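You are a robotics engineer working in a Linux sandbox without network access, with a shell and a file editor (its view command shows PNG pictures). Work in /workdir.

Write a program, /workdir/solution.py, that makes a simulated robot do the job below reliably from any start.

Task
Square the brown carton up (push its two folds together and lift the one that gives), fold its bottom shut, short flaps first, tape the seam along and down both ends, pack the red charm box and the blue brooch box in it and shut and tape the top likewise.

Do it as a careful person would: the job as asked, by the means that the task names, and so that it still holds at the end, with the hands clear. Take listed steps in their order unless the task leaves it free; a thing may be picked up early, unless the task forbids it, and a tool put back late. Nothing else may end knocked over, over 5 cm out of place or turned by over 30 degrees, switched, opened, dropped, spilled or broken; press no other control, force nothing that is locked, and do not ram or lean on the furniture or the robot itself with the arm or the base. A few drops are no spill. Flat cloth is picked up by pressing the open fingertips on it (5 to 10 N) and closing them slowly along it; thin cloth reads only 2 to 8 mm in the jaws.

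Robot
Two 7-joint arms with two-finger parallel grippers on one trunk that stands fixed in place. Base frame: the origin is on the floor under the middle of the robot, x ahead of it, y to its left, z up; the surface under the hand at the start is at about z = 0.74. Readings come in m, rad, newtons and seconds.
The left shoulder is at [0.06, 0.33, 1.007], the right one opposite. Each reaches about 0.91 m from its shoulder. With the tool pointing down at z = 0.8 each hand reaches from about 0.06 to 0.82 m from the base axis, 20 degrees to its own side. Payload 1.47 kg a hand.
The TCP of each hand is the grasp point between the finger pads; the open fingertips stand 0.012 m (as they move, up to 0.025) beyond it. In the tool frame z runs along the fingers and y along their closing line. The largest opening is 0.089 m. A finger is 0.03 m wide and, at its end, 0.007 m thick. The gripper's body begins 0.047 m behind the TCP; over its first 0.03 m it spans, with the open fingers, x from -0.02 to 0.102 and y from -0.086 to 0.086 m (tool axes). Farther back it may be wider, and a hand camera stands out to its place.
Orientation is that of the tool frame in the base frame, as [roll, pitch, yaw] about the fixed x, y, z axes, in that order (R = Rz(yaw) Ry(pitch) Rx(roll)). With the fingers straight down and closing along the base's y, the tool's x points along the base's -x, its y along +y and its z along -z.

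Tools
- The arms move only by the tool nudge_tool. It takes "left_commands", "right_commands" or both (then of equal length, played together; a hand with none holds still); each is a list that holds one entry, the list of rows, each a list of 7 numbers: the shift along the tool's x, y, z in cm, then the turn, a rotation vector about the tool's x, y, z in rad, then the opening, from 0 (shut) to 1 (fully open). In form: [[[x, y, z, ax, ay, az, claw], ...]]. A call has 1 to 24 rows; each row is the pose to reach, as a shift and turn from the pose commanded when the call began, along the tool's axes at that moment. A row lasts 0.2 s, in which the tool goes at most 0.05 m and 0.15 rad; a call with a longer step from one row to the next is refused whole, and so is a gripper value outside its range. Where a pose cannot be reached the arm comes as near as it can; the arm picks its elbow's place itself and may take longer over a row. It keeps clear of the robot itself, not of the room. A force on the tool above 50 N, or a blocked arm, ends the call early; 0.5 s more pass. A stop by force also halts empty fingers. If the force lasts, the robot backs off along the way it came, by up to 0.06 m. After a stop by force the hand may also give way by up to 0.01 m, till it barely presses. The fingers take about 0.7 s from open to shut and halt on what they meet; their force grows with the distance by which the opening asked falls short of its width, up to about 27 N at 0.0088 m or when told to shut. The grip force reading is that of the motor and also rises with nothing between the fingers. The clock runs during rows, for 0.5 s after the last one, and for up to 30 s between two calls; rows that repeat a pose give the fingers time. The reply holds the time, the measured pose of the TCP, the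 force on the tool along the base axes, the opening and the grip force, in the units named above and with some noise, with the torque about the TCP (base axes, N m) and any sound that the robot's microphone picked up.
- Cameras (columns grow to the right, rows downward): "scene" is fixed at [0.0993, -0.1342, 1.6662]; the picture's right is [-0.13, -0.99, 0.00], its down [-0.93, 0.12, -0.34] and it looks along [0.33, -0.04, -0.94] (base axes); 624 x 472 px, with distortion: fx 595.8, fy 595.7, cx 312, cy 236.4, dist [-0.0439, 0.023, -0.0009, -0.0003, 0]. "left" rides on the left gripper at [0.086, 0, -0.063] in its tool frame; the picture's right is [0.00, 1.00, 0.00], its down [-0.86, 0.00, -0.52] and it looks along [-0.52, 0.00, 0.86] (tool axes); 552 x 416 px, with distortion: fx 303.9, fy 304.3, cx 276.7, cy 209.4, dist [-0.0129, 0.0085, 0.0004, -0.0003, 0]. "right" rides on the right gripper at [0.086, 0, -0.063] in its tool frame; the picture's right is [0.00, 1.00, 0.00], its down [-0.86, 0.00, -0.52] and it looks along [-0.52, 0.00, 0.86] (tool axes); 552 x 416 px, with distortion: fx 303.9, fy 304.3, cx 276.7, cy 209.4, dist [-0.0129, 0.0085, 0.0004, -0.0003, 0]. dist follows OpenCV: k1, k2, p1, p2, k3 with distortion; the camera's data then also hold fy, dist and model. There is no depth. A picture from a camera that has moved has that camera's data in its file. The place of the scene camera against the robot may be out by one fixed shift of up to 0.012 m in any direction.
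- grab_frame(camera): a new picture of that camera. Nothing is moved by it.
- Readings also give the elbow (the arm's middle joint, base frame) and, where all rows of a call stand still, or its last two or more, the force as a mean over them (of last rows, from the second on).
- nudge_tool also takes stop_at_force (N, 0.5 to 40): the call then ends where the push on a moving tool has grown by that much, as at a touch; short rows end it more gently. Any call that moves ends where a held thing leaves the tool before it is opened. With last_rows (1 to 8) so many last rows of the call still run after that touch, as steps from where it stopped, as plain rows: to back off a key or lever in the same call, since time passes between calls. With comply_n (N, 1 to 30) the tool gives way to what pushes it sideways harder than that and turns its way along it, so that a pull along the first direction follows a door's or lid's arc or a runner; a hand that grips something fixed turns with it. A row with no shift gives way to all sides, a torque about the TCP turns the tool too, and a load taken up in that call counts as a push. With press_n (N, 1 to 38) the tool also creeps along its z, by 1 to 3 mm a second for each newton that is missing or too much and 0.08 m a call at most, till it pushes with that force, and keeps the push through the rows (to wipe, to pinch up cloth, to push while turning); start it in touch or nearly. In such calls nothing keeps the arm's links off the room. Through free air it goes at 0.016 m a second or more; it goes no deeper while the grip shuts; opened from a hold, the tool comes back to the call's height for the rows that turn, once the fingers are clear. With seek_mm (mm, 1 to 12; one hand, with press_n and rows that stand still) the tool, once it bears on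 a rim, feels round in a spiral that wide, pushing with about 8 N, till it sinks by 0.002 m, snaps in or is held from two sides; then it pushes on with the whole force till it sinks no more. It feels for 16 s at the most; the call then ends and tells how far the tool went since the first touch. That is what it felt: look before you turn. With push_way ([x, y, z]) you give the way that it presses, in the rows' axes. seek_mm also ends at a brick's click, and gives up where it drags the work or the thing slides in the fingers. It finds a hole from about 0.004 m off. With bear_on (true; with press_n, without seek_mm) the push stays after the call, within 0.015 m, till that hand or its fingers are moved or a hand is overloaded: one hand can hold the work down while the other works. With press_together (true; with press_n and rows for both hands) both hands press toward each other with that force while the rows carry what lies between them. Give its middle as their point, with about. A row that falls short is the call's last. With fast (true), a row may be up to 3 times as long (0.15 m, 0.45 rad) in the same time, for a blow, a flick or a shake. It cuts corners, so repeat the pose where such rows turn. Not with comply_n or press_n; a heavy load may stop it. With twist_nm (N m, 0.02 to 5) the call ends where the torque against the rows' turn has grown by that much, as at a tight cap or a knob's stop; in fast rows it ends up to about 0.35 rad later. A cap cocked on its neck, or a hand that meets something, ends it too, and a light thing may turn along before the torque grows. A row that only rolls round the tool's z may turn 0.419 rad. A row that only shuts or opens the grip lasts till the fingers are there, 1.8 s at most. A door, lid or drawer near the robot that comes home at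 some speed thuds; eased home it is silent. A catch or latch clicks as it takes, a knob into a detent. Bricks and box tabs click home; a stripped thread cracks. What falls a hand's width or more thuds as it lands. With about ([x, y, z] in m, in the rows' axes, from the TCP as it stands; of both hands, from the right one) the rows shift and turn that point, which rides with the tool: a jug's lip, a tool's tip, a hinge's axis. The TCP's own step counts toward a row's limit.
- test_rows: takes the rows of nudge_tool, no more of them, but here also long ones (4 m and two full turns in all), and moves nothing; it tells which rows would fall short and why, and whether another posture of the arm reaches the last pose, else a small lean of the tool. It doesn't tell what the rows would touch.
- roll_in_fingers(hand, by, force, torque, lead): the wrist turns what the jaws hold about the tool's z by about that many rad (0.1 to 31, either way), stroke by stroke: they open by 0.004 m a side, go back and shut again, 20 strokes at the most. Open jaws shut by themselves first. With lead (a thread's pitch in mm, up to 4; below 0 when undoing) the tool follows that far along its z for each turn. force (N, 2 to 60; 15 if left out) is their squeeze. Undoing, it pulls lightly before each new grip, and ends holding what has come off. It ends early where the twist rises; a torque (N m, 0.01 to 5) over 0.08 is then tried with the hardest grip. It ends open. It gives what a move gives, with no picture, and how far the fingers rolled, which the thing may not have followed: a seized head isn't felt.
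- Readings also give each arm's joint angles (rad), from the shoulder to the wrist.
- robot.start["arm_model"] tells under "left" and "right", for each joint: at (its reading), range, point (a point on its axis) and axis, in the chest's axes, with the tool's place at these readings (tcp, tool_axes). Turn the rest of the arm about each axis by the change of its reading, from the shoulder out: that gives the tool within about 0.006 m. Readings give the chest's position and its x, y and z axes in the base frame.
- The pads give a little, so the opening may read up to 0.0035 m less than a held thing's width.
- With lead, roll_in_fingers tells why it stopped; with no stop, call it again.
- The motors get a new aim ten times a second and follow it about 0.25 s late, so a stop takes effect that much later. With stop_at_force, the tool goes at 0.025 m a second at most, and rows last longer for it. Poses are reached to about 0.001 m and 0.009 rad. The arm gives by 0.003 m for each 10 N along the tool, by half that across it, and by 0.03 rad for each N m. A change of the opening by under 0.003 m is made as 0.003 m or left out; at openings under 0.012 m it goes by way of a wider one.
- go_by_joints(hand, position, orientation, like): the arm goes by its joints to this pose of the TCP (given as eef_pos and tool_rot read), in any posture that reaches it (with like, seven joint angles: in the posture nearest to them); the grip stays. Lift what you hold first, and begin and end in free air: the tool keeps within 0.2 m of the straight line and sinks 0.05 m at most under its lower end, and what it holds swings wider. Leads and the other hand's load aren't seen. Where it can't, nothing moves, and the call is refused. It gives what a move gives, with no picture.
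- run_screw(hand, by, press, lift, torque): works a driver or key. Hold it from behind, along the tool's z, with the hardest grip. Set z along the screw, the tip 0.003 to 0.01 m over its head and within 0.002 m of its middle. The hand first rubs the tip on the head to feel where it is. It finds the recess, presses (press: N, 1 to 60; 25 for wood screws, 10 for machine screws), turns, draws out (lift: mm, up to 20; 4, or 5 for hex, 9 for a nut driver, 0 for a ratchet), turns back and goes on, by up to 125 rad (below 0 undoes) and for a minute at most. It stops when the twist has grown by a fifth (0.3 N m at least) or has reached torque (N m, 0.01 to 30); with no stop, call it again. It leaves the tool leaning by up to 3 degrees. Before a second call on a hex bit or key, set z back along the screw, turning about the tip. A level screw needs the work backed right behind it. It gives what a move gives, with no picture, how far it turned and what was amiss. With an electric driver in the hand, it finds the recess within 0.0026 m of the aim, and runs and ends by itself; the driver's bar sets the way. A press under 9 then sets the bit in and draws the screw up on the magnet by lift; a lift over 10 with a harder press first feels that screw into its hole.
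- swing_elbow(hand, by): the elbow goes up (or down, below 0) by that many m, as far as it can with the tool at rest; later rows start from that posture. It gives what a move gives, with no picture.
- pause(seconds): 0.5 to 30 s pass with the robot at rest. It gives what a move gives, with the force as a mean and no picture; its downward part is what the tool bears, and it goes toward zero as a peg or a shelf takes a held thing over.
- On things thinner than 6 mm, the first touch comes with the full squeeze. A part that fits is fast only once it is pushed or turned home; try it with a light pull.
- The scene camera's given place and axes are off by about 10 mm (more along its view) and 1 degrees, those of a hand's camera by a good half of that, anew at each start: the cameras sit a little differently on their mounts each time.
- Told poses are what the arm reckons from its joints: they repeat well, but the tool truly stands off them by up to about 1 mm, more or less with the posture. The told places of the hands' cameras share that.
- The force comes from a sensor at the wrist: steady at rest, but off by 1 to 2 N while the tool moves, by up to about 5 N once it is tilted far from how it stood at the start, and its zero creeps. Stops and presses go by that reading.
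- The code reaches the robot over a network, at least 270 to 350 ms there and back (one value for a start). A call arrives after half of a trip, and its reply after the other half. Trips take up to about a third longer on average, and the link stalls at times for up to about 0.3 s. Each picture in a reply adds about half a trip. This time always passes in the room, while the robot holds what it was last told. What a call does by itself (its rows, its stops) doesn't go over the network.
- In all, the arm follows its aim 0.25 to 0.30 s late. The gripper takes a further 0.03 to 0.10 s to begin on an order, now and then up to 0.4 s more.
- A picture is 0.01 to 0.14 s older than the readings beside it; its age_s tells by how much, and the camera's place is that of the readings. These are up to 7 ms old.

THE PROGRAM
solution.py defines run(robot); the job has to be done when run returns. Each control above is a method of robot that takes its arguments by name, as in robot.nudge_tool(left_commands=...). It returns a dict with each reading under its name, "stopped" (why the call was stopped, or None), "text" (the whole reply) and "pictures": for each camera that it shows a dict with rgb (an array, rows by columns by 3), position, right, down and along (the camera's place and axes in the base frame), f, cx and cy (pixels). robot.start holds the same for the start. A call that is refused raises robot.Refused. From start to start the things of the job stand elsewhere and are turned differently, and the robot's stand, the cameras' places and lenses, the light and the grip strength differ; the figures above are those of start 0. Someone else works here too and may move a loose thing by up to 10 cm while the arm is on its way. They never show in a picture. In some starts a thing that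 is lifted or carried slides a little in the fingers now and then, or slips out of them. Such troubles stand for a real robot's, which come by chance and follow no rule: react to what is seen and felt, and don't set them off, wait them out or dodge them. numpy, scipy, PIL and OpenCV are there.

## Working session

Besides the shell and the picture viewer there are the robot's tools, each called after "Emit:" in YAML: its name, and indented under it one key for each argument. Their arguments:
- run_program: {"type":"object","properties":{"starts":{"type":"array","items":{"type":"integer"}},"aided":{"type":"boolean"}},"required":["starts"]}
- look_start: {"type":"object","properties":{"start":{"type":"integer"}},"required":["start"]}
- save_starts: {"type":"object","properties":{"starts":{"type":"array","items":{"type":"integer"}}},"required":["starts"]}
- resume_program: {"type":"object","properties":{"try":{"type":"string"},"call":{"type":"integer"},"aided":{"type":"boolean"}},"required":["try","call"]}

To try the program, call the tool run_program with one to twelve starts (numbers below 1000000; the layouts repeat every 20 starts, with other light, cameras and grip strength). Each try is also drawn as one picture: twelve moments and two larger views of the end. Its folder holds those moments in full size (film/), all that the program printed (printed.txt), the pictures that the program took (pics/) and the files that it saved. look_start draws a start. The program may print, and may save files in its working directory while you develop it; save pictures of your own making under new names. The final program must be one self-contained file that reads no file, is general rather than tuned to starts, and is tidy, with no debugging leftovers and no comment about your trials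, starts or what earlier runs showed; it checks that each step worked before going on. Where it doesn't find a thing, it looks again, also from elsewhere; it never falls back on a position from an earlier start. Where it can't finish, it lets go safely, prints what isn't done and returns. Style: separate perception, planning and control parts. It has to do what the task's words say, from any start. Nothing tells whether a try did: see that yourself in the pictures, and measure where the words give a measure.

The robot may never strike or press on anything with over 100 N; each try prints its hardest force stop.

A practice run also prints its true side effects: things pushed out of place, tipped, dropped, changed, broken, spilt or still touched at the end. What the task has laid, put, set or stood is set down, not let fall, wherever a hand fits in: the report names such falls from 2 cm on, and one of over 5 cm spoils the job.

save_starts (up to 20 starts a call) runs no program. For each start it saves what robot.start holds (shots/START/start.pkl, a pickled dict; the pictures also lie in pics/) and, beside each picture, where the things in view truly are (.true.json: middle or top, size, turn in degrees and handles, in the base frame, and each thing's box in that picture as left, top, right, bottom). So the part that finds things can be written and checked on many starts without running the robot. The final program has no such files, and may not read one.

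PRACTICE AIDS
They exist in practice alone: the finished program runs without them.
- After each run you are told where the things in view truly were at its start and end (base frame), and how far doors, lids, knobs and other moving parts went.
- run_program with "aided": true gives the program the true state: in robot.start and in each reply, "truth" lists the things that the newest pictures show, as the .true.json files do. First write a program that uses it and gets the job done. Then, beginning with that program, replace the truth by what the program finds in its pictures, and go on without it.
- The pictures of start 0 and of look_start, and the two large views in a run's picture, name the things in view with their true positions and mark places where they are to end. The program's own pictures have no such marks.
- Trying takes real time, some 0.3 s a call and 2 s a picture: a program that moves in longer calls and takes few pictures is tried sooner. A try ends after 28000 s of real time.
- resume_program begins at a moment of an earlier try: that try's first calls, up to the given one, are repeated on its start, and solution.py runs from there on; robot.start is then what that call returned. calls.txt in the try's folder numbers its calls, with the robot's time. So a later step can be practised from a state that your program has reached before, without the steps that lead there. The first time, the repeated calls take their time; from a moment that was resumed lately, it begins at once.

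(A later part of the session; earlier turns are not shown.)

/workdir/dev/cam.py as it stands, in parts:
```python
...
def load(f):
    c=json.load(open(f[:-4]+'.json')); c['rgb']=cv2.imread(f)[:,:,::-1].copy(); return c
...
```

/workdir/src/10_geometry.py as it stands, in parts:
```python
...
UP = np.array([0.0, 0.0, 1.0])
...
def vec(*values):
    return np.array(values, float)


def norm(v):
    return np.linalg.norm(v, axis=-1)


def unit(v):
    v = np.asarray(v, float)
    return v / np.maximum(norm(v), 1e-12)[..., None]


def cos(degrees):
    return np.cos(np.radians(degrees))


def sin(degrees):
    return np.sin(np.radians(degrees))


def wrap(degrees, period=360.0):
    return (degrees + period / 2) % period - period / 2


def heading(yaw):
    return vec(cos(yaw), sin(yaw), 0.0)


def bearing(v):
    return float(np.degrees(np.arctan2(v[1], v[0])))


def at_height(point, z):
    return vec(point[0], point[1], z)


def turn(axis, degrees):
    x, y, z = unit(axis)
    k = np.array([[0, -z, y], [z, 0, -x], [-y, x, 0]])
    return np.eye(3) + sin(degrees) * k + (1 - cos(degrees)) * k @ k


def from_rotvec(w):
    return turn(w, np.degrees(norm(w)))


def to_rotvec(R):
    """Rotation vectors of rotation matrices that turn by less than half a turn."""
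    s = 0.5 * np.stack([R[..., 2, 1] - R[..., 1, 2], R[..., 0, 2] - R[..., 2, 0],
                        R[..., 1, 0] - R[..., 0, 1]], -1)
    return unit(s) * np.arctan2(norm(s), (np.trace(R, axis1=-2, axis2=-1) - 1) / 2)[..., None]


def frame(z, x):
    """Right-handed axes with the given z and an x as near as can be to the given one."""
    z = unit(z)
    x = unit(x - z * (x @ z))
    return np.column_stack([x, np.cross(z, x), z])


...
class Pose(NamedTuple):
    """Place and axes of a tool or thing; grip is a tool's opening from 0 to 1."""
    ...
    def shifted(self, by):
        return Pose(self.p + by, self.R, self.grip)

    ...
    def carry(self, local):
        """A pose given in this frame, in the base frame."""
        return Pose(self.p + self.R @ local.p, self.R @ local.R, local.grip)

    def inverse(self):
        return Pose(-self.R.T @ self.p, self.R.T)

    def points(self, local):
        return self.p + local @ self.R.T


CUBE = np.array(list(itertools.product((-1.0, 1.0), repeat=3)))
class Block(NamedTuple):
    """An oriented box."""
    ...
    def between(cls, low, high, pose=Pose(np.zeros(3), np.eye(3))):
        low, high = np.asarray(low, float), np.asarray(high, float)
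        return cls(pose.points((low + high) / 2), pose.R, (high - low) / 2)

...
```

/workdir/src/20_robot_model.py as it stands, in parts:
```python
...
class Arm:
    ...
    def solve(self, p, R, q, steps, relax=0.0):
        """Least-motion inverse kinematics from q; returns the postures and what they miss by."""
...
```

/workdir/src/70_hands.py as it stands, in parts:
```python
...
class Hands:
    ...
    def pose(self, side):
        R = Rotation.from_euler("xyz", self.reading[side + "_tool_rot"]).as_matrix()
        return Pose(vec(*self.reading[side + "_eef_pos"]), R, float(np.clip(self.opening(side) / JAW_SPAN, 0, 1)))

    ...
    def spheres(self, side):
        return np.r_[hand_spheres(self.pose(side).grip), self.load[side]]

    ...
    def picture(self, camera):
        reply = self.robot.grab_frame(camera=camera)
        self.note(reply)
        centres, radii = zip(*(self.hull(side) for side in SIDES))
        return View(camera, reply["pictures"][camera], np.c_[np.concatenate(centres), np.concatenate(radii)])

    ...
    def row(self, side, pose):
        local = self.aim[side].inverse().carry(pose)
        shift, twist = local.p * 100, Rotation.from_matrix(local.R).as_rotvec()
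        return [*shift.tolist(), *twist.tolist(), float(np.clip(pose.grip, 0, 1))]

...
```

View /workdir/view/a.png

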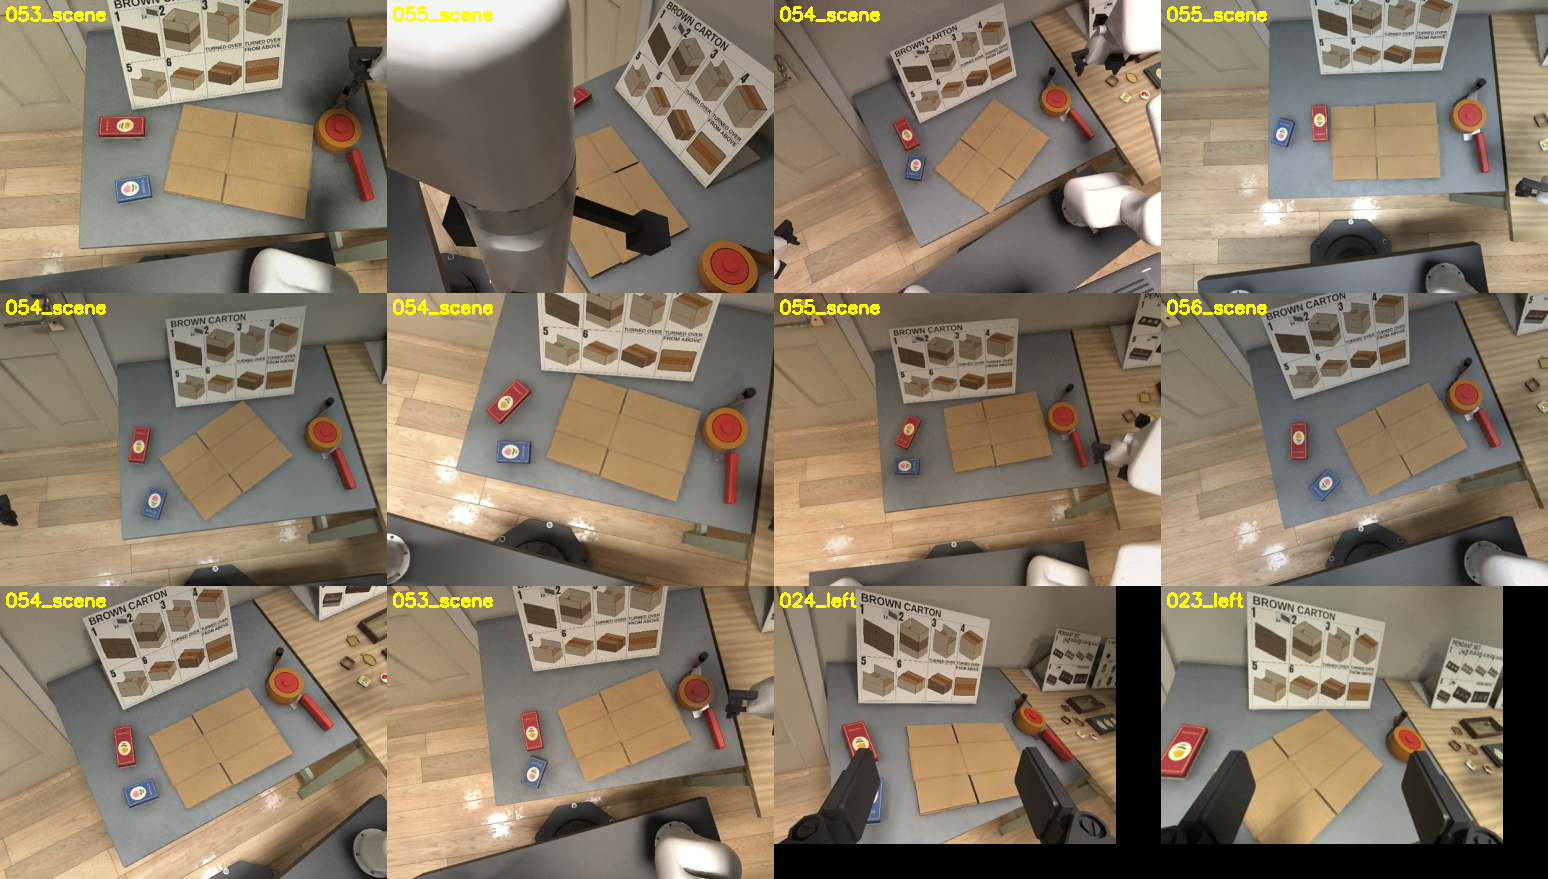

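```bash
cd /workdir/src && cat > 30_views.py <<'EOF'
# ======================================================================================
# Perception: pictures and cameras
# ======================================================================================

class View:
    """A picture with the camera that took it and the robot's hull at that moment."""

    def __init__(self, camera, picture, spheres):
        self.camera = camera
        self.rgb = np.asarray(picture["rgb"], np.uint8)
        self.focal = vec(picture["f"], picture.get("fy", picture["f"]))
        self.middle = vec(picture["cx"], picture["cy"])
        self.dist = np.array(picture.get("dist", np.zeros(5)), float)
        axes = np.column_stack([picture["right"], picture["down"], picture["along"]])
        self.told = Pose(vec(*picture["position"]), Rotation.from_matrix(axes).as_matrix())
        self.pose = self.told
        self.clear = self.clear_of(spheres)
        self.shade = np.log(cv2.GaussianBlur(self.rgb.astype(np.float32), (0, 0), 0.7) + 6)
        self.tint = None

    def rays(self, pixels):
        """Directions in the camera's own axes."""
        K = np.array([[self.focal[0], 0, self.middle[0]], [0, self.focal[1], self.middle[1]], [0, 0, 1]])
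        flat = cv2.undistortPoints(np.asarray(pixels, float).reshape(-1, 1, 2), K, self.dist)[:, 0]
        return unit(np.c_[flat, np.ones(len(flat))])

    def project(self, points):
        local = (points - self.pose.p) @ self.pose.R
        xy = local[..., :2] / np.maximum(local[..., 2:], 1e-3)
        k1, k2, p1, p2, _ = self.dist
        x, y = np.clip(xy[..., 0], -2, 2), np.clip(xy[..., 1], -2, 2)
        r = x * x + y * y
        radial = 1 + k1 * r + k2 * r * r
        bent = np.stack([x * radial + 2 * p1 * x * y + p2 * (r + 2 * x * x),
                         y * radial + 2 * p2 * x * y + p1 * (r + 2 * y * y)], -1)
        return bent * self.focal + self.middle

    def clear_of(self, spheres):
        """1 where the robot cannot be in the picture, else 0."""
        height, width = self.rgb.shape[:2]
        grid = np.stack(np.meshgrid(np.arange(1.5, width, 4), np.arange(1.5, height, 4)), -1)
        centres = (spheres[:, :3] - self.told.p) @ self.told.R
        radii, reach = spheres[:, 3] * 1.1 + 0.008, norm(centres)
        seen = (reach > radii + 0.012) & (centres[:, 2] > 0)
        hidden = self.rays(grid) @ unit(centres[seen]).T > np.sqrt(1 - (radii[seen] / reach[seen]) ** 2)
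        clear = 1 - hidden.any(1).reshape(grid.shape[:2]).astype(np.float32)
        return cv2.resize(clear, (width, height), interpolation=cv2.INTER_NEAREST)

    @staticmethod
    def sample(image, pixels):
        """Values of a map between its pixels; 0 outside of it."""
        flat = pixels.reshape(-1, 2).astype(np.float32)
        padded = np.resize(flat, (len(flat) // 1024 + 1, 1024, 2))
        values = cv2.remap(image, padded, None, cv2.INTER_LINEAR, borderMode=cv2.BORDER_CONSTANT)
        return values.reshape(-1, *image.shape[2:])[:len(flat)].reshape(pixels.shape[:-1] + image.shape[2:])


def matched_rays(views):
    """Pairs of rays that meet in a feature: both views' numbers and the directions in their own axes."""
    sift, found, pairs = cv2.SIFT_create(1500, contrastThreshold=0.02, enable_precise_upscale=True), [], []
    for view in views:
        keys, marks = sift.detectAndCompute(cv2.cvtColor(view.rgb, cv2.COLOR_RGB2GRAY), view.clear.astype(np.uint8))
        enough = len(keys) > 10
        found.append(enough and (view.rays([k.pt for k in keys]), np.sqrt(marks / marks.sum(1, keepdims=True))))
    for i, j in itertools.combinations([k for k, f in enumerate(found) if f], 2):
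        (rays_i, marks_i), (rays_j, marks_j) = found[i], found[j]
        base = views[j].told.p - views[i].told.p
        if norm(base) < 0.05:
            continue
        planes = unit(np.cross(base, rays_i @ views[i].told.R.T))
        unlike = np.sqrt(np.maximum(2 - 2 * marks_i @ marks_j.T, 0))
        unlike[np.abs(planes @ views[j].told.R @ rays_j.T) > 0.09] = 2
        order = np.argpartition(unlike, 1, axis=1)[:, :2]
        best, second = np.take_along_axis(unlike, order, 1).T
        mutual = unlike.argmin(0)[order[:, 0]] == np.arange(len(order))
        pairs += [(i, j, rays_i[k], rays_j[order[k, 0]])
                  for k in np.flatnonzero(mutual & (best < 0.75 * second) & (best < 0.5))]
    return [np.array(column) for column in zip(*pairs)]


def calibrate(views):
    """Each camera's true place on its mount, such that the features of all views line up."""
    cameras = sorted({view.camera for view in views})
    doubt = np.array([vec(0.008, 0.008, 0.008, 0.014, 0.014, 0.014) * (1.0 if name == "scene" else 0.55)
                      for name in cameras])
    pairs = matched_rays(views)

    def corrections(x):
        return {name: Pose(row[:3], from_rotvec(row[3:])) for name, row in zip(cameras, x.reshape(-1, 6) * doubt)}

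    def misses(x):
        fixes = corrections(x)
        poses = [view.told.carry(fixes[view.camera]) for view in views]
        p, R = np.array([pose.p for pose in poses]), np.array([pose.R for pose in poses])
        i, j, a, b = pairs
        a, b, base = np.einsum("nij,nj->ni", R[i], a), np.einsum("nij,nj->ni", R[j], b), p[j] - p[i]
        return (np.cross(a, b) * base).sum(1) / np.hypot(norm(np.cross(base, a)), norm(np.cross(base, b)))

    x = np.zeros(doubt.size)
    if not pairs or len(pairs[0]) < 150:
        return corrections(x)
    for scale in (0.03, 0.015, 0.007, 0.004, 0.002, 0.002):
        weight = 1 / (1 + (misses(x) / scale) ** 2) / (3 * scale)
        x = least_squares(lambda y: np.r_[misses(y) * weight, y], x, max_nfev=4).x
    return corrections(x)


EOF
cat > ../dev/ld.py <<'EOF'
import sys,pickle,time,glob,json,os
exec(''.join(open(f).read() for f in sorted(glob.glob('/workdir/src/[1-8]*.py'))))
np.set_printoptions(precision=3,suppress=True,linewidth=200)
SURV=sorted(glob.glob('/workdir/runs/03[01]_start*/survey.pkl'),key=lambda f:int(f.split('start')[1].split('/')[0]))
def start(s): return pickle.load(open('/workdir/shots/%d/start.pkl'%s,'rb'))
def shot_truth(s):
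    T={}
    for f in glob.glob('/workdir/shots/%d/pics/*.true.json'%s):
        d=json.load(open(f)); T.update({t['name']:t for t in (d['things'] if isinstance(d,dict) else d)})
    return T
def survey(f,cal=True):
    s=int(f.split('start')[1].split('/')[0]); data,T=pickle.load(open(f,'rb')); T={**shot_truth(s),**T}
    views=[View(*d) for d in data]
    if cal:
        c=f[:-4]+'_cal.pkl'
        if not os.path.exists(c): pickle.dump({k:tuple(v) for k,v in calibrate(views).items()},open(c,'wb'))
        fx={k:Pose(*v) for k,v in pickle.load(open(c,'rb')).items()}
        for v in views: v.pose=v.told.carry(fx[v.camera])
    return s,views,T
def show(ims,cols=3,scale=1,name='a'):
    w=max(i.shape[1] for i in ims); h=max(i.shape[0] for i in ims); ims=[np.pad(i,((0,h-i.shape[0]),(0,w-i.shape[1]),(0,0))) for i in ims]
    ims+=[ims[0]*0]*(-len(ims)%cols); o=np.vstack([np.hstack(ims[k:k+cols]) for k in range(0,len(ims),cols)])
    cv2.imwrite('/workdir/view/%s.png'%name,cv2.resize(o[:,:,::-1],None,fx=scale,fy=scale,interpolation=cv2.INTER_AREA))
EOF
cd ..; cat > /tmp/t.py <<'EOF'
exec(open('/workdir/dev/ld.py').read())
for f in SURV:
    s,views,T=survey(f,False); t0=time.time(); n=len(matched_rays(views)[0]); t1=time.time(); fx=calibrate(views)
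    f1=calibrate([v for v in views[:-1] if v.camera=='left']); f2=calibrate([v for v in views[:-1] if v.camera=='right']); f1.update(f2)
    print(s,n,'%.1f'%(time.time()-t1),*[(k[0],(v.p*1000).round(1).tolist(),np.degrees(to_rotvec(v.R)).round(2).tolist(),'d',((f1[k].p-v.p)*1000).round(1).tolist()) for k,v in fx.items() if k!='scene'])
EOF
python3 /tmp/t.py; python3 -c "import cv2,scipy,numpy;print(cv2.__version__,scipy.__version__,numpy.__version__)"
```

```text
0 3567 3.5 ('l', [3.9, 1.2, 2.5], [0.47, -0.09, 0.28], 'd', [-0.1, -0.5, -1.3]) ('r', [0.9, 2.2, -5.5], [-0.3, -0.04, -0.4], 'd', [-0.1, 0.3, 0.8])
1 3163 3.3 ('l', [-1.7, 2.9, -8.6], [-0.46, 0.52, 0.27], 'd', [-0.0, 0.2, 2.7]) ('r', [4.8, 0.6, 1.1], [-0.58, 0.42, -0.61], 'd', [-0.2, 0.2, -0.6])
2 4356 3.5 ('l', [2.2, 3.5, -2.7], [0.03, -0.6, 0.63], 'd', [-0.3, -0.7, -0.5]) ('r', [0.3, -0.2, 5.7], [-0.14, 0.32, 0.05], 'd', [0.0, 0.1, 0.3])
3 3151 3.2 ('l', [-2.4, -7.9, 10.6], [-0.32, 0.0, 0.2], 'd', [0.1, 0.9, -3.0]) ('r', [-1.4, 6.6, 5.3], [-0.37, -0.31, 0.11], 'd', [-0.1, -0.4, -1.5])
4 4140 3.1 ('l', [-1.4, -2.1, -3.8], [0.34, -0.15, -0.33], 'd', [-0.4, -0.1, 1.6]) ('r', [1.3, 5.1, 2.7], [-0.35, -0.19, 0.47], 'd', [-2.1, 1.1, -3.1])
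5 5063 3.8 ('l', [3.2, 3.3, 2.9], [-0.35, -0.3, 0.1], 'd', [-0.1, -0.3, -2.5]) ('r', [7.2, 0.4, 2.1], [-0.08, -0.15, 0.03], 'd', [-2.3, 2.0, 1.4])
7 4638 4.8 ('l', [-1.5, -1.9, 7.8], [-0.33, -0.29, 0.09], 'd', [0.0, 0.2, -1.1]) ('r', [-0.5, 3.5, -5.6], [-0.36, 0.13, 0.15], 'd', [0.6, -0.3, 1.1])
10 4816 3.8 ('l', [6.0, 1.1, -8.3], [-0.53, -0.11, -0.02], 'd', [-0.2, 0.1, 1.4]) ('r', [1.5, 2.2, 6.0], [-0.25, -0.24, -0.54], 'd', [0.4, -1.2, -3.5])
16 3689 3.3 ('l', [-1.9, -5.0, -4.5], [0.22, -0.56, -0.2], 'd', [-0.1, 0.5, 0.6]) ('r', [-1.7, 1.7, -8.9], [0.5, 0.02, 0.54], 'd', [-0.4, 0.5, 2.7])
18 3763 4.5 ('l', [0.5, -5.1, -2.7], [-0.04, -0.19, -0.1], 'd', [-0.1, 0.3, 0.9]) ('r', [-1.6, 1.8, 11.8], [-0.49, -0.07, -0.28], 'd', [0.2, -0.4, -4.5])
19 3736 3.9 ('l', [6.7, -1.0, 3.1], [0.13, 0.17, -0.22], 'd', [0.0, -0.0, 0.8]) ('r', [-1.7, -1.6, 7.5], [0.2, -0.31, 0.07], 'd', [0.3, -0.8, -0.8])
4.12.0 1.16.1 2.3.5
```

```bash
cd /workdir; cat > /tmp/t.py <<'EOF'
exec(open('/workdir/dev/ld.py').read())
rng=np.random.default_rng(0); S={}
for f in SURV:
    s,views,T=survey(f)
    def P(n): t=T[n]; return Pose(vec(*t['centre']),turn(UP,t['yaw']))
    c=P('brown carton'); g=P('red tape gun') if 'red tape gun' in T else None
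    if g is None: continue
    ring=lambda r,z:np.array([[0.0365+r*cos(a),0.0075+r*sin(a),z] for a in range(0,360,20)])
    pts={'table':c.points(np.array([[u,v,0] for u in(-0.125,) for v in np.linspace(-.12,.0,6)]+[[u,v,0] for u in np.linspace(-.1,.25,8) for v in(-.135,)])),
     'carton':c.points(np.array([[u,v,0.008] for u in np.linspace(-.08,.23,7) for v in(-.1,0,.1)])),
     'floor':np.array([[x,y,0] for x in(0.3,0.5) for y in np.linspace(0.5,0.9,5)]),
     'wood':g.points(np.array([[x,-0.16,-0.03] for x in np.linspace(-.1,.1,8)])),
     'red':P('red charm box').points(np.array([[x,y,0.015] for x in(-.016,.016) for y in(-.05,.05,.045,-.045)])),
     'blue':P('blue brooch box').points(np.array([[x,y,0.017] for x in(-.02,.02) for y in(-.033,.033)])),
     'roll':g.points(ring(0.047,0.024)),'hub':g.points(ring(0.027,0.026)),
     'handle':g.points(np.array([[x,-0.0175,0.015] for x in np.linspace(-.14,-.05,6)]))}
    for v in views:
        val={}
        for k,p in pts.items():
            px=v.project(p); ok=v.sample(v.clear,px)>0.99
            if ok.sum()>=3: val[k]=v.sample(v.shade,px[ok])
        if 'table' in val and len(val['table'])>6:
            t=np.median(val['table'],0); S.setdefault('tableraw',[]).append(t[None])
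            for k in val: S.setdefault(k,[]).append(np.median(val[k],0)[None]-t)
for k,v in S.items():
    v=np.concatenate(v); print('%9s'%k,len(v),'R-G',np.percentile(v[:,0]-v[:,1],[3,20,50,80,97]).round(2),'G-B',np.percentile(v[:,1]-v[:,2],[3,20,50,80,97]).round(2),'L',np.percentile(v[:,1],[3,50,97]).round(2))
EOF
python3 /tmp/t.py
```

```text
 tableraw 98 R-G [-0.11 -0.05  0.    0.03  0.06] G-B [-0.06 -0.02  0.03  0.05  0.07] L [4.8  5.01 5.3 ]
    table 98 R-G [0. 0. 0. 0. 0.] G-B [0. 0. 0. 0. 0.] L [0. 0. 0.]
   carton 98 R-G [0.18 0.21 0.21 0.22 0.23] G-B [0.31 0.32 0.33 0.34 0.35] L [-0.15 -0.02  0.14]
    floor 52 R-G [-0.01 -0.    0.12  0.16  0.2 ] G-B [-0.02  0.02  0.17  0.19  0.2 ] L [-0.08  0.15  0.46]
      red 89 R-G [0.82 0.89 0.92 0.96 1.01] G-B [-0.09 -0.06 -0.04 -0.01  0.06] L [-1.03 -0.8  -0.58]
     blue 66 R-G [-0.25 -0.21 -0.19 -0.16 -0.14] G-B [-0.38 -0.35 -0.32 -0.29 -0.26] L [-0.58 -0.3  -0.13]
     wood 44 R-G [0.11 0.15 0.15 0.16 0.17] G-B [0.22 0.24 0.25 0.27 0.29] L [-0.19  0.03  0.27]
     roll 75 R-G [0.38 0.41 0.43 0.44 0.46] G-B [0.69 0.78 0.84 0.88 0.93] L [-0.61 -0.26 -0.12]
      hub 70 R-G [0.91 1.01 1.06 1.1  1.14] G-B [0.08 0.13 0.16 0.18 0.23] L [-1.2  -0.88 -0.71]
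   handle 53 R-G [0.64 0.75 0.9  1.02 1.11] G-B [0.03 0.06 0.09 0.14 0.19] L [-1.19 -0.73 -0.45]
```

```bash
cd /workdir; cat > /tmp/t.py <<'EOF'
exec(open('/workdir/dev/ld.py').read())
def ortho(v,O,X,Y,xr,yr,res):
    xs=np.arange(xr[0],xr[1],res); ys=np.arange(yr[1],yr[0],-res)
    im=v.sample(v.rgb,v.project(O+xs[None,:,None]*X+ys[:,None,None]*Y)).copy(); o=im.copy()
    for k in range(int(np.ceil(xr[0]/.01)),int(xr[1]/.01)+1):
        i=int(round((k*.01-xr[0])/res)); cv2.line(o,(i,0),(i,9999),(0,255,255),1)
        if k%2==0: cv2.putText(im,str(k*10),(i+2,12),0,0.4,(255,255,0),1)
    for k in range(int(np.ceil(yr[0]/.01)),int(yr[1]/.01)+1):
        i=int(round((yr[1]-k*.01)/res)); cv2.line(o,(0,i),(9999,i),(0,255,255),1)
        if k%2==0: cv2.putText(im,str(k*10),(2,i-2),0,0.4,(255,255,0),1)
    return cv2.addWeighted(im,0.85,o,0.15,0)
s,views,T=survey(SURV[4]); t=T['red tape gun']; R=turn(UP,t['yaw']); g=Pose(vec(*t['centre'])+R@vec(0.1415,-0.0505,0),R)
ims=[ortho(views[k],g.p+UP*z,R[:,0],R[:,1],(-0.31,0.03),(-0.03,0.125),0.00045) for k,z in((1,0.024),(9,0.024),(6,0.024))]
ims.append(ortho(views[2],g.p+R[:,1]*0.033,R[:,0],UP,(-0.31,0.03),(-0.06,0.095),0.00045)); show(ims,2)
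print([ (v.pose.p-g.p)@R for v in (views[k] for k in (1,9,6,2))])
EOF
python3 /tmp/t.py
```

```text
[array([-0.31 ,  0.226,  0.291]), array([-0.315,  0.078,  0.508]), array([-0.395,  0.098,  0.432]), array([-0.323,  0.588,  0.434])]
```

View /workdir/view/a.png

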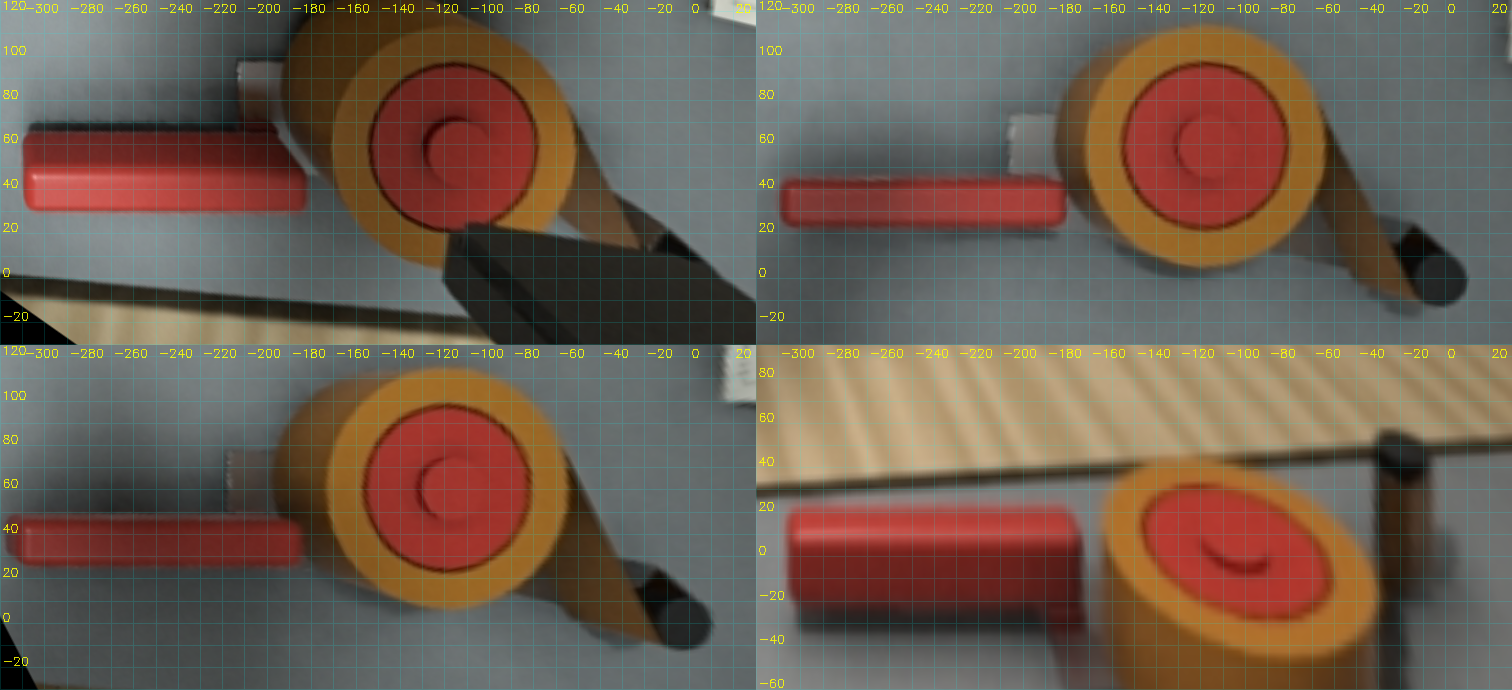

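```bash
cd /workdir/src && cat > 25_things.py <<'EOF'
# ======================================================================================
# Models of the things
# ======================================================================================

TABLE = 0.74
BOARD = 0.0035
HALF_LENGTH, HALF_WIDTH = 0.105, 0.075
LONG_HINGE, SHORT_HINGE, FLAP = 0.0504, 0.0464, 0.0766
BOTTOM, TOP = -1, 1
FLAT_SKEW = 2.0
ROLLER, ROLL_CENTRE, ROLL_RADIUS, GUN_HALF_WIDTH = 0.012, vec(-0.105, 0.058, 0.0), 0.055, 0.029
HANDLE_LOW, HANDLE_HIGH = vec(-0.295, 0.022, -0.016), vec(-0.175, 0.044, 0.016)
BOX_SIZES = {"red": vec(0.120, 0.052, 0.030), "blue": vec(0.085, 0.055, 0.034)}
LEAFLET_SIZE = vec(0.195, 0.42, 0.265)


class Solid(NamedTuple):
    """A convex body of one colour."""
    vertices: np.ndarray
    colour: str


class Mark(NamedTuple):
    """Level points about a thing's middle that show a colour or, with a negative weight, do not."""
    colour: str
    z: float
    points: np.ndarray
    weight: float


def rectangle(half_x, half_y, count=6):
    t = np.linspace(-1, 1, count, endpoint=False)
    side = np.c_[t, np.ones(count)]
    return np.r_[side, -side, side[:, ::-1] * (1, -1), side[:, ::-1] * (-1, 1)] * (half_x, half_y)


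def circle(centre, radius, count=24):
    angles = np.arange(count) * 360 / count
    return centre + radius * np.c_[cos(angles), sin(angles), np.zeros(count)]


@dataclass(frozen=True)
class Thing:
    """Something that lies on the table."""
    pose: Pose

    @property
    def yaw(self):
        return bearing(self.pose.R[:, 0])

    def moved(self, dx, dy, by):
        return replace(self, pose=Pose(self.pose.p + vec(dx, dy, 0), turn(UP, by) @ self.pose.R))

    def placed(self, spot, yaw):
        return self.moved(*(spot[:2] - self.pose.p[:2]), yaw - self.yaw)

    def varied(self, x):
        """The thing with the changes that a fit may make; doubts() gives their likely sizes."""
        return self.moved(*x[:3])

    def doubts(self):
        return vec(0.02, 0.02, 8.0)


@dataclass(frozen=True)
class Box(Thing):
    """x runs along its length."""
    colour: str = "red"

    @classmethod
    def lying(cls, colour):
        return cls(Pose(vec(0, 0, TABLE + BOX_SIZES[colour][2] / 2), np.eye(3)), colour)

    @property
    def name(self):
        return self.colour + " box"

    @property
    def half(self):
        return BOX_SIZES[self.colour] / 2

    def blocks(self):
        return [Block(self.pose.p, self.pose.R, self.half)]

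    def solids(self):
        return [Solid(self.blocks()[0].corners(), self.colour)]

    def marks(self):
        z = self.pose.p[2] + self.half[2]
        return [Mark(self.colour, z, rectangle(*self.half[:2] - 0.006), 1.0),
                Mark(self.colour, z, rectangle(*self.half[:2] + 0.012), -0.5)]


@dataclass(frozen=True)
class Gun(Thing):
    """The origin is the middle of the roller; x points to the nose, y to the roll, z along the roller."""
    name = "tape gun"
    SPHERES = np.array([(-0.008, 0.006, 0, 0.030), (-0.045, 0.022, 0, 0.034)]
                       + [(*centre, 0.036) for centre in circle(ROLL_CENTRE, 0.027, 6)]
                       + [(x, 0.033, 0, 0.021) for x in (-0.185, -0.22, -0.255, -0.285)])

    @classmethod
    def lying(cls):
        return cls(Pose(vec(0, 0, TABLE + GUN_HALF_WIDTH), np.eye(3)))

    @property
    def middle(self):
        return self.pose.points(vec(-0.1415, 0.0505, 0))

    def blocks(self):
        z = GUN_HALF_WIDTH
        roll = [Block(self.pose.points(ROLL_CENTRE), self.pose.R @ turn(UP, a), vec(0.053, 0.022, z))
                for a in (0, 45, 90, 135)]
        return roll + [Block.between((-0.295, 0.021, -z), (-0.16, 0.046, 0.017), self.pose),
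                       Block.between((-0.07, -0.012, -z), (0.012, 0.04, z), self.pose)]

    def solids(self):
        def disc(radius, low, high):
            return self.pose.points(np.concatenate([circle(ROLL_CENTRE + UP * z, radius) for z in (low, high)]))
        return [Solid(disc(ROLL_RADIUS, -0.024, 0.024), "orange"), Solid(disc(0.037, 0.024, 0.025), "red"),
                Solid(Block.between(HANDLE_LOW, HANDLE_HIGH, self.pose).corners(), "red")]

    def marks(self):
        z = self.pose.p[2]
        handle = np.c_[np.linspace(-0.285, -0.185, 12), np.full(12, 0.033)]
        return [Mark("orange", z + 0.024, circle(ROLL_CENTRE, 0.046)[:, :2], 0.4),
                Mark("red", z + 0.024, circle(ROLL_CENTRE, 0.028)[:, :2], 0.2), Mark("red", z + 0.012, handle, 0.4)]


@dataclass(frozen=True)
class Carton(Thing):
    """x runs along the seam and z toward the top flaps; the origin is the middle of the tube.

    skew is the angle between its walls. flaps holds, for the bottom and for the top, how far the
    short flaps at -x and +x and the long flaps at -y and +y are folded in.
    """
    skew: float = 90.0
    flaps: dict = field(default_factory=lambda: {BOTTOM: np.zeros(4), TOP: np.zeros(4)})
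    name = "carton"

    @classmethod
    def flat(cls):
        return cls(Pose(np.zeros(3), frame(vec(0, 1, 0), vec(1, 0, 0))), FLAT_SKEW).settled()

    @property
    def upper_end(self):
        """Which end is up, or 0 while it lies on a wall."""
        return int(np.round(self.pose.R[2, 2]))

    @property
    def yaw(self):
        axes = self.pose.R
        return bearing(axes[:, 0] if abs(axes[2, 0]) < 0.7 else axes[:, 1])

    @property
    def lid_height(self):
        return self.pose.p[2] + LONG_HINGE + BOARD

    def panels(self):
        """Corners of the four walls and the eight flaps."""
        along, across = vec(1, 0, 0), vec(cos(self.skew), -sin(self.skew), 0)
        panels = []
        for index, (middle, edge, hinge) in enumerate(((-along * HALF_LENGTH, across * HALF_WIDTH, SHORT_HINGE),
                                                       (along * HALF_LENGTH, -across * HALF_WIDTH, SHORT_HINGE),
                                                       (across * HALF_WIDTH, along * HALF_LENGTH, LONG_HINGE),
                                                       (-across * HALF_WIDTH, -along * HALF_LENGTH, LONG_HINGE))):
            out = unit(np.cross(edge, UP))
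            panels.append(middle + out * BOARD / 2 + CUBE @ np.array([edge, out * BOARD / 2, UP * hinge]))
            for end, angles in self.flaps.items():
                tipward = end * UP * cos(angles[index]) - out * sin(angles[index])
                face = end * UP * sin(angles[index]) + out * cos(angles[index])
                halves = np.array([edge - unit(edge) * 0.002, face * BOARD / 2, tipward * FLAP / 2])
                panels.append(middle + end * UP * hinge + halves[1] + halves[2] + CUBE @ halves)
        return self.pose.points(np.array(panels))

    def settled(self):
        """The same, standing on the table."""
        return replace(self, pose=self.pose.shifted(UP * (TABLE - self.panels()[..., 2].min())))

    def folded(self, short=None, long=None):
        """The same with the upper end's short or long flaps at an angle."""
        angles = self.flaps[self.upper_end].copy()
        for which, angle in ((slice(0, 2), short), (slice(2, 4), long)):
            if angle is not None:
                angles[which] = angle
        return replace(self, flaps={**self.flaps, self.upper_end: angles})

    def tipped(self, axis, by):
        return replace(self, pose=Pose(self.pose.p, turn(axis, by) @ self.pose.R), skew=90.0).settled()

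    def level_box(self):
        """Its bounds about its middle, in level axes that turn with its yaw."""
        level = Pose(at_height(self.pose.p, 0), turn(UP, self.yaw))
        corners = level.inverse().points(self.panels().reshape(-1, 3))
        return corners.min(0), corners.max(0), level

    def blocks(self):
        return [Block.between(*self.level_box())]

    def solids(self):
        return [Solid(corners, "tan") for corners in self.panels()]

    def marks(self):
        low, high, _ = self.level_box()
        middle, half = (low + high)[:2] / 2, (high - low)[:2] / 2
        top = high[2]
        if self.upper_end:
            top = self.lid_height if self.flaps[self.upper_end][2] > 30 else top - 0.005
        return [Mark("tan", top, middle + rectangle(*half - 0.008)[np.abs(rectangle(1, 1)[:, 1]) > 0.6], 0.6),
                Mark("tan", TABLE + 0.007, middle + rectangle(*half - 0.008), 0.4),
                Mark("tan", top, middle + rectangle(*half + 0.012), -0.6)]

    def varied(self, x):
        carton = replace(self.moved(*x[:3]), skew=self.skew + x[3])
        if self.upper_end:
            return replace(carton, flaps={**self.flaps, self.upper_end: self.flaps[self.upper_end] + x[4:]})
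        return carton.settled()

    def doubts(self):
        skew = 0.01 if self.skew < 5 or max(self.flaps[BOTTOM]) > 30 else 4.0
        return np.r_[super().doubts(), skew, np.full(4 * abs(self.upper_end), 1.0)]


class Table(NamedTuple):
    """x runs from the near edge away from the robot, y from the right edge to the left."""
    pose: Pose
    depth: float
    width: float

    def inset(self, points):
        """How far inside the top's outline points are."""
        x, y, _ = np.moveaxis(self.pose.inverse().points(points), -1, 0)
        return np.minimum.reduce([x, self.depth - x, y, self.width - y])


EOF
python3 - <<'EOF'
s=open('30_views.py').read()
s=s.replace('''        self.shade = np.log(cv2.GaussianBlur(self.rgb.astype(np.float32), (0, 0), 0.7) + 6)
        self.tint = None
''','''        self.soft = cv2.GaussianBlur(self.rgb.astype(np.float32), (0, 0), 0.7) + 6
        self.shade = np.log(self.soft)
        self.tint = -np.diff(self.shade, axis=2)
        self.grey = np.zeros(2, np.float32)
        self.maps = {}

    def correct(self, mount, grey):
        """Apply what is known of the camera: its true place on its mount and its tint of the table."""
        self.pose, self.grey, self.maps = self.told.carry(mount), np.float32(grey), {}
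        return self

    def likeness(self, colour):
        """From 0 to 1, how well each pixel has that colour."""
        if colour not in self.maps:
            hue, spread, strengths = COLOURS[colour]
            x, y = np.moveaxis(self.tint - self.grey, 2, 0)
            off = np.abs(wrap(np.degrees(np.arctan2(y, x)) - hue))
            like = np.interp(np.hypot(x, y), strengths, (0, 1, 1, 0)) * np.clip(2 - off / spread, 0, 1)
            self.maps[colour] = like.astype(np.float32)
        return self.maps[colour]
''')
s=s.replace('''class View:
''','''# Hue, its leeway, and the strengths of tint at which likeness rises and falls, all against the table's grey.
COLOURS = {"grey": (0, 360, (-1, -0.5, 0.07, 0.13)), "tan": (57, 11, (0.24, 0.33, 0.60, 0.75)),
           "orange": (63, 11, (0.55, 0.70, 3, 4)), "red": (3, 16, (0.35, 0.55, 3, 4)),
           "blue": (-120, 22, (0.14, 0.24, 3, 4))}


class View:
''')
s+='''def table_tint(views):
    """The commonest near-neutral tint in front of the robot, in the views of one camera."""
    spots = level_grid(np.arange(0.25, 0.7, 0.01), np.arange(-0.5, 0.3, 0.01), TABLE)
    tints = []
    for view in views:
        pixels = view.project(spots)
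        tints.append(view.sample(view.tint, pixels)[view.sample(view.clear, pixels) > 0.99])
    tints, grey = np.concatenate(tints), np.zeros(2)
    for reach in (0.2, 0.12, 0.08, 0.06, 0.05):
        near = tints[norm(tints - grey) < reach]
        grey = np.median(near, 0) if len(near) > 50 else grey
    return grey


def level_grid(xs, ys, z):
    return np.stack(np.broadcast_arrays(xs[:, None], ys[None, :], z), -1)


def colour_at(views, colour, points):
    """The likeness of a colour at points, over the views that show them, and how many do."""
    total, count = 0, 0
    for view in views:
        pixels = view.project(points)
        seen = view.sample(view.clear, pixels)
        total, count = total + seen * view.sample(view.likeness(colour), pixels), count + seen
    return total / np.maximum(count, 1), count


'''
open('30_views.py','w').write(s)
EOF
cat > 35_finding.py <<'EOF'
# ======================================================================================
# Perception: finding things
# ======================================================================================

CELL = 0.004


class Sighting(NamedTuple):
    """support is the share of the thing's outline that the pictures bear out."""
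    thing: Thing
    support: float


def find_table(views):
    """The grey top, from its four edges."""
    xs, ys = np.arange(0.0, 1.3, 0.005), np.arange(-1.0, 0.8, 0.005)
    grid = level_grid(xs, ys, TABLE)
    bright = [view.sample(view.shade[..., 1], view.project(grid)) for view in views]
    greys = [colour_at([view], "grey", grid) for view in views]
    total = 0
    for shade, (grey, seen) in zip(bright, greys):
        usual = shade[(grey > 0.5) & (grid[..., 0] > 0.25) & (grid[..., 0] < 0.7)]
        if len(usual):
            total = total + grey * (shade > np.median(usual) - 0.55)
    top = np.float32(total / np.maximum(sum(seen for _, seen in greys), 1))

    def step(profile):
        return np.convolve(profile, np.r_[np.ones(4), 0, -np.ones(4)] / 4, "same")

    best = None
    for yaw in np.arange(-20, 20.1, 0.5):
        turned = grid @ turn(UP, yaw).T
        image = View.sample(top, (turned[..., 1::-1] - (ys[0], xs[0])) / 0.005)
        across, along = step(image[(xs > 0.3) & (xs < 0.7)].mean(0)), step(image[:, (ys > -0.45) & (ys < 0.15)].mean(1))
        near = np.argmax(along * (xs > 0.16) * (xs < 0.55))
        right, left = np.argmax(across * (ys < -0.25)), np.argmin(across * (ys > 0))
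        sharpness = along[near] + across[right] - across[left]
        if best is None or sharpness > best[0]:
            far = np.argmin(along * (xs > xs[near] + 0.45))
            pose = Pose(turn(UP, yaw) @ vec(xs[near], ys[right], 0), turn(UP, yaw))
            best = sharpness, Table(pose, max(xs[far] - xs[near], 0.45), ys[left] - ys[right])
    return best[1] if best[0] > 0.9 else None


def find_leaflet(views, table):
    """Blocks round the leaflet that stands at the back, from the features on its face."""
    i, j, a, b = matched_rays(views)
    p, R = np.array([view.pose.p for view in views]), np.array([view.pose.R for view in views])
    a, b, base = np.einsum("nij,nj->ni", R[i], a), np.einsum("nij,nj->ni", R[j], b), p[j] - p[i]
    normal = np.cross(a, b)
    points = p[i] + a * ((np.cross(base, b) * normal).sum(1) / (normal ** 2).sum(1))[:, None]
    sure = (norm(normal) > 0.2) & (np.abs((base * unit(normal)).sum(1)) < 0.002)
    points = points[sure & (points[:, 2] > TABLE + 0.02) & (points[:, 2] < TABLE + 0.3) & (table.inset(points) > 0)]
    if len(points) < 30:
        return None
    terms = np.c_[np.ones(len(points)), points[:, 1], points[:, 2] - TABLE]
    picks = np.random.default_rng(0).integers(len(points), size=(200, 3))
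    planes = (np.linalg.pinv(terms[picks]) @ points[picks, :1])[..., 0]
    face = np.abs(planes @ terms.T - points[:, 0]) < 0.005
    face = face[face.sum(1).argmax()]
    foot, drift, slant = np.linalg.lstsq(terms[face], points[face, 0], rcond=None)[0]
    axes = frame(UP, vec(1, -drift, 0))
    sideways = np.percentile((points[face] - vec(foot, 0, 0)) @ axes[:, 1], (0.5, 99.5))
    half = max(LEAFLET_SIZE[1] / 2, LEAFLET_SIZE[1] - 0.02 - np.ptp(sideways) / 2)
    stand = Pose(vec(foot, 0, TABLE) + axes[:, 1] * sideways.mean(), axes)
    lean = np.degrees(np.arctan(slant * axes[0, 0]))
    front = Pose(stand.p, axes @ turn(vec(0, 1, 0), lean))
    return [Block.between((0, -half, 0), (0.06, half, LEAFLET_SIZE[2] / cos(lean)), front),
            Block.between((0.1, -half, 0), (LEAFLET_SIZE[0], half, LEAFLET_SIZE[2] * 0.75), stand)]


def likely_places(views, thing, centre, reach, yaws, table, count):
    """The thing at the few places and turns where its colours fit best."""
    marks = thing.marks()
    pad = int(max(norm(mark.points).max() for mark in marks) / CELL) + 2
    cells = 2 * int(reach / CELL / 2)
    xs, ys = (c + CELL * np.arange(-cells - pad, cells + pad + 1) for c in centre[:2])
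    scores = np.zeros((len(yaws), cells + 1, cells + 1), np.float32)
    for mark in marks:
        grid = level_grid(xs, ys, mark.z)
        image = np.float32(colour_at(views, mark.colour, grid)[0] * (table.inset(grid) > -0.03))
        image = cv2.GaussianBlur(image, (0, 0), 0.8) * (mark.weight / len(mark.points))
        for score, yaw in zip(scores, yaws):
            for i, j in np.round(mark.points @ turn(UP, yaw)[:2, :2].T / CELL).astype(int) + pad:
                score += image[i:i + 2 * cells + 1:2, j:j + 2 * cells + 1:2]
    places = []
    for _ in range(count):
        k, i, j = np.unravel_index(scores.argmax(), scores.shape)
        if scores[k, i, j] > 0.2:
            places.append(thing.placed(vec(xs[pad + 2 * i], ys[pad + 2 * j]), yaws[k]))
        scores[np.abs(wrap(yaws - yaws[k])) < 9, max(i - 1, 0):i + 2, max(j - 1, 0):j + 2] = 0
    return places


def outline(view, solids):
    """Points along the solids' outline in a view: two vertex numbers, share, outward normal, colour."""
    vertices = np.concatenate([solid.vertices for solid in solids])
    pixels, depths = np.float32(view.project(vertices)), (vertices - view.pose.p) @ view.pose.R[:, 2]
    covered = {solid.colour: np.zeros(view.clear.shape, np.uint8) for solid in solids}
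    rows, first = [], 0
    for solid in solids:
        own = slice(first, first + len(solid.vertices))
        ring, first = first + cv2.convexHull(pixels[own], returnPoints=False)[:, 0], own.stop
        if depths[own].min() < 0.02:
            continue
        cv2.fillConvexPoly(covered[solid.colour], np.int32(pixels[ring] * 16), 1, cv2.LINE_8, 4)
        for a, b in zip(ring, np.roll(ring, -1)):
            dx, dy = pixels[b] - pixels[a]
            count = int(np.hypot(dx, dy) / 6 + 0.6)
            rows += [(a, b, (k + 0.5) / count, dy, -dx, list(covered).index(solid.colour)) for k in range(count)]
    rows = np.array(rows).reshape(-1, 6)
    a, b, share, normals = rows[:, 0].astype(int), rows[:, 1].astype(int), rows[:, 2:3], unit(rows[:, 3:5])
    colours = np.array(list(covered))[rows[:, 5].astype(int)]
    at = view.project(vertices[a] * (1 - share) + vertices[b] * share)
    keep = np.minimum(view.sample(view.clear, at + 5 * normals), view.sample(view.clear, at - 5 * normals)) > 0.99
    for colour, mask in covered.items():
        keep &= (colours != colour) | (view.sample(mask, at + 2.2 * normals) + view.sample(mask, at + 5 * normals) == 0)
    return a[keep], b[keep], share[keep], normals[keep], colours[keep]


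def nearest_edges(view, at, normals, colours, window):
    """How many pixels outward the colour really ends, and how clearly."""
    offsets = np.arange(-window - 4, window + 4.1, 0.5)
    pixels = at[:, None] + normals[:, None] * offsets[:, None]
    tangents = normals[:, None, ::-1] * (1, -1)
    rgb = sum(view.sample(view.soft, pixels + k * tangents) for k in (-1.5, 0, 1.5)) / 3
    like = np.zeros(pixels.shape[:2])
    for colour in set(colours):
        like[colours == colour] = view.sample(view.likeness(colour), pixels[colours == colour])
    change, usual = rgb[:, 10:-6] - rgb[:, 6:-10], rgb[:, 8:-8]
    lighter = (change * unit(usual)).sum(-1)
    strength = np.hypot(norm(change - lighter[..., None] * unit(usual)), 0.2 * lighter) / norm(usual)
    inside = np.maximum.reduce([like[:, k:k - 16] for k in (0, 2, 4)])
    clarity = strength * inside * (1 - 0.85 * np.maximum(like[:, 13:-3], like[:, 15:-1]))
    peak = (clarity / (1 + (offsets[8:-8] / (1.5 * window)) ** 2)).argmax(1)
    near = strength * (np.abs(np.arange(strength.shape[1]) - peak[:, None]) <= 3)
    near = np.maximum(near - 0.6 * near.max(1, keepdims=True), 0) + 1e-12
    return near @ offsets[8:-8] / near.sum(1), np.clip(clarity[np.arange(len(peak)), peak] / 0.03, 0, 1)


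def fit_outline(views, solids_for, doubts, windows=(12, 8, 5, 3, 3)):
    """The changes, of about the size of doubts, with which a model's outline lies on the pictures' edges."""
    x, support = np.zeros(len(doubts)), 0.0
    for window in windows:
        solids = solids_for(x * doubts)
        shapes = np.array([np.concatenate([solid.vertices for solid in solids_for((x + nudge) * doubts)])
                           for nudge in np.r_[np.zeros((1, len(x))), 0.01 * np.eye(len(x))]])
        found = []
        for view in views:
            a, b, share, normals, colours = outline(view, solids)
            if len(a) > 3:
                at = view.project(shapes[:, a] * (1 - share) + shapes[:, b] * share)
                slopes = ((at[1:] - at[0]) * normals).sum(-1).T / 0.01
                found.append((slopes, *nearest_edges(view, at[0], normals, colours, window)))
        if sum(len(f[0]) for f in found) < 20:
            return x * doubts, 0.0
        slopes, gaps, clarity = map(np.concatenate, zip(*found))
        step = np.zeros(len(x))
        for scale in (window, window / 2, window / 3, window / 3):
            weight = 0.2 * clarity / (1 + ((gaps - slopes @ step) / scale) ** 2) ** 2
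            step = np.linalg.solve(slopes.T * weight @ slopes + np.eye(len(x)), slopes.T @ (weight * gaps) - x)
        x = x + step
        support = float(np.mean((clarity > 0.4) & (np.abs(gaps - slopes @ step) < 2)))
    return x * doubts, support


def refine(views, thing):
    change, support = fit_outline(views, lambda x: thing.varied(x).solids(), thing.doubts())
    return Sighting(thing.varied(change), support)


def find(views, thing, table, reach=None, turns=180):
    """The best sighting of a thing within reach of where it is thought to be, or else on the whole table."""
    centre = thing.pose.p if reach else table.pose.points(vec(table.depth / 2, table.width / 2, 0))
    yaws = thing.yaw + np.arange(-turns, turns + 1, 5.0)
    guesses = likely_places(views, thing, centre, reach or table.width / 2 + 0.05, yaws, table, 3)
    return max((refine(views, guess) for guess in guesses + [thing] * bool(reach)),
               key=lambda sighting: sighting.support, default=Sighting(thing, 0.0))


def right_way_round(views, flat):
    """A flat carton's outline fits two ways; the slots of its upper layer tell which is true."""
    def slot_darkness(carton):
        level = Pose(at_height(carton.pose.p, TABLE + 0.01), turn(UP, carton.yaw))
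        spots = level.points(level_grid(np.arange(-0.044, -0.017, 0.001), np.r_[-115:-55:5, 60:120:5] / 1000, 0.0))
        depth = 0.0
        for view in views:
            pixels = view.project(spots)
            seen = view.sample(view.clear, pixels).min(0) > 0.99
            if seen.sum() > 5:
                profile = view.sample(view.shade[..., 1], pixels)[:, seen].mean(1)
                depth += np.median(profile) - profile.min()
        return depth

    return refine(views, max((flat, flat.moved(0, 0, 180)), key=slot_darkness))


EOF
cd ..; cat > /tmp/t.py <<'EOF'
exec(open('/workdir/dev/ld.py').read())
for f in SURV:
    s,views,T=survey(f); t0=time.time()
    for c in ('left','right','scene'):
        g=table_tint([v for v in views if v.camera==c])
        for v in views:
            if v.camera==c: v.grey=np.float32(g)
    tb=find_table(views); t1=time.time(); lf=find_leaflet(views,tb); t2=time.time()
    o='%2d table %s %.0f %.2f %.2f'%(s,tb.pose.p[:2],bearing(tb.pose.R[:,0]),tb.depth,tb.width)
    t=T['carton leaflet']; n=heading(t['yaw']+90); foot=lf[1].centre-lf[1].axes[:,0]*(0.1+0.0475)
    o+=' leaf %s %.0f hw%.3f'%(((foot-vec(*t['centre'])+n*0.0965)[:2]*1000).round(0),bearing(lf[1].axes[:,0])-90-t['yaw'],lf[0].half[1])
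    for th,n in((Carton.flat(),'brown carton'),(Box.lying('red'),'red charm box'),(Box.lying('blue'),'blue brooch box'),(Gun.lying(),'red tape gun')):
        r=find(views,th,tb)
        if n=='brown carton': r=right_way_round(views,r.thing)
        t=T[n]; c=vec(*t['centre']); th=r.thing
        p=th.middle if 'gun' in n else th.pose.p-heading(th.yaw)*0.075*('carton' in n)
        dy=wrap(th.yaw-t['yaw']+90,180) if 'box' in n else wrap(th.yaw-t['yaw'])
        o+=' | %.1f %.1f %.1f s%.2f'%(*((p-c)@turn(UP,th.yaw)*1000)[:2],dy,r.support)
    print(o,'t %.1f %.1f %.1f'%(t1-t0,t2-t1,time.time()-t2))
EOF
python3 /tmp/t.py
```

```text
<string>:801: RuntimeWarning: divide by zero encountered in divide
<string>:801: RuntimeWarning: invalid value encountered in divide
<string>:803: RuntimeWarning: invalid value encountered in multiply
<string>:806: RuntimeWarning: invalid value encountered in subtract
<string>:775: RuntimeWarning: invalid value encountered in cast
Traceback (most recent call last):
  File "/tmp/t.py", line 13, in <module>
    r=find(views,th,tb)
  File "<string>", line 846, in find
  File "<string>", line 846, in <genexpr>
  File "<string>", line 837, in refine
  File "<string>", line 819, in fit_outline
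  File "<string>", line 778, in outline
ValueError: cannot convert float NaN to integer
```

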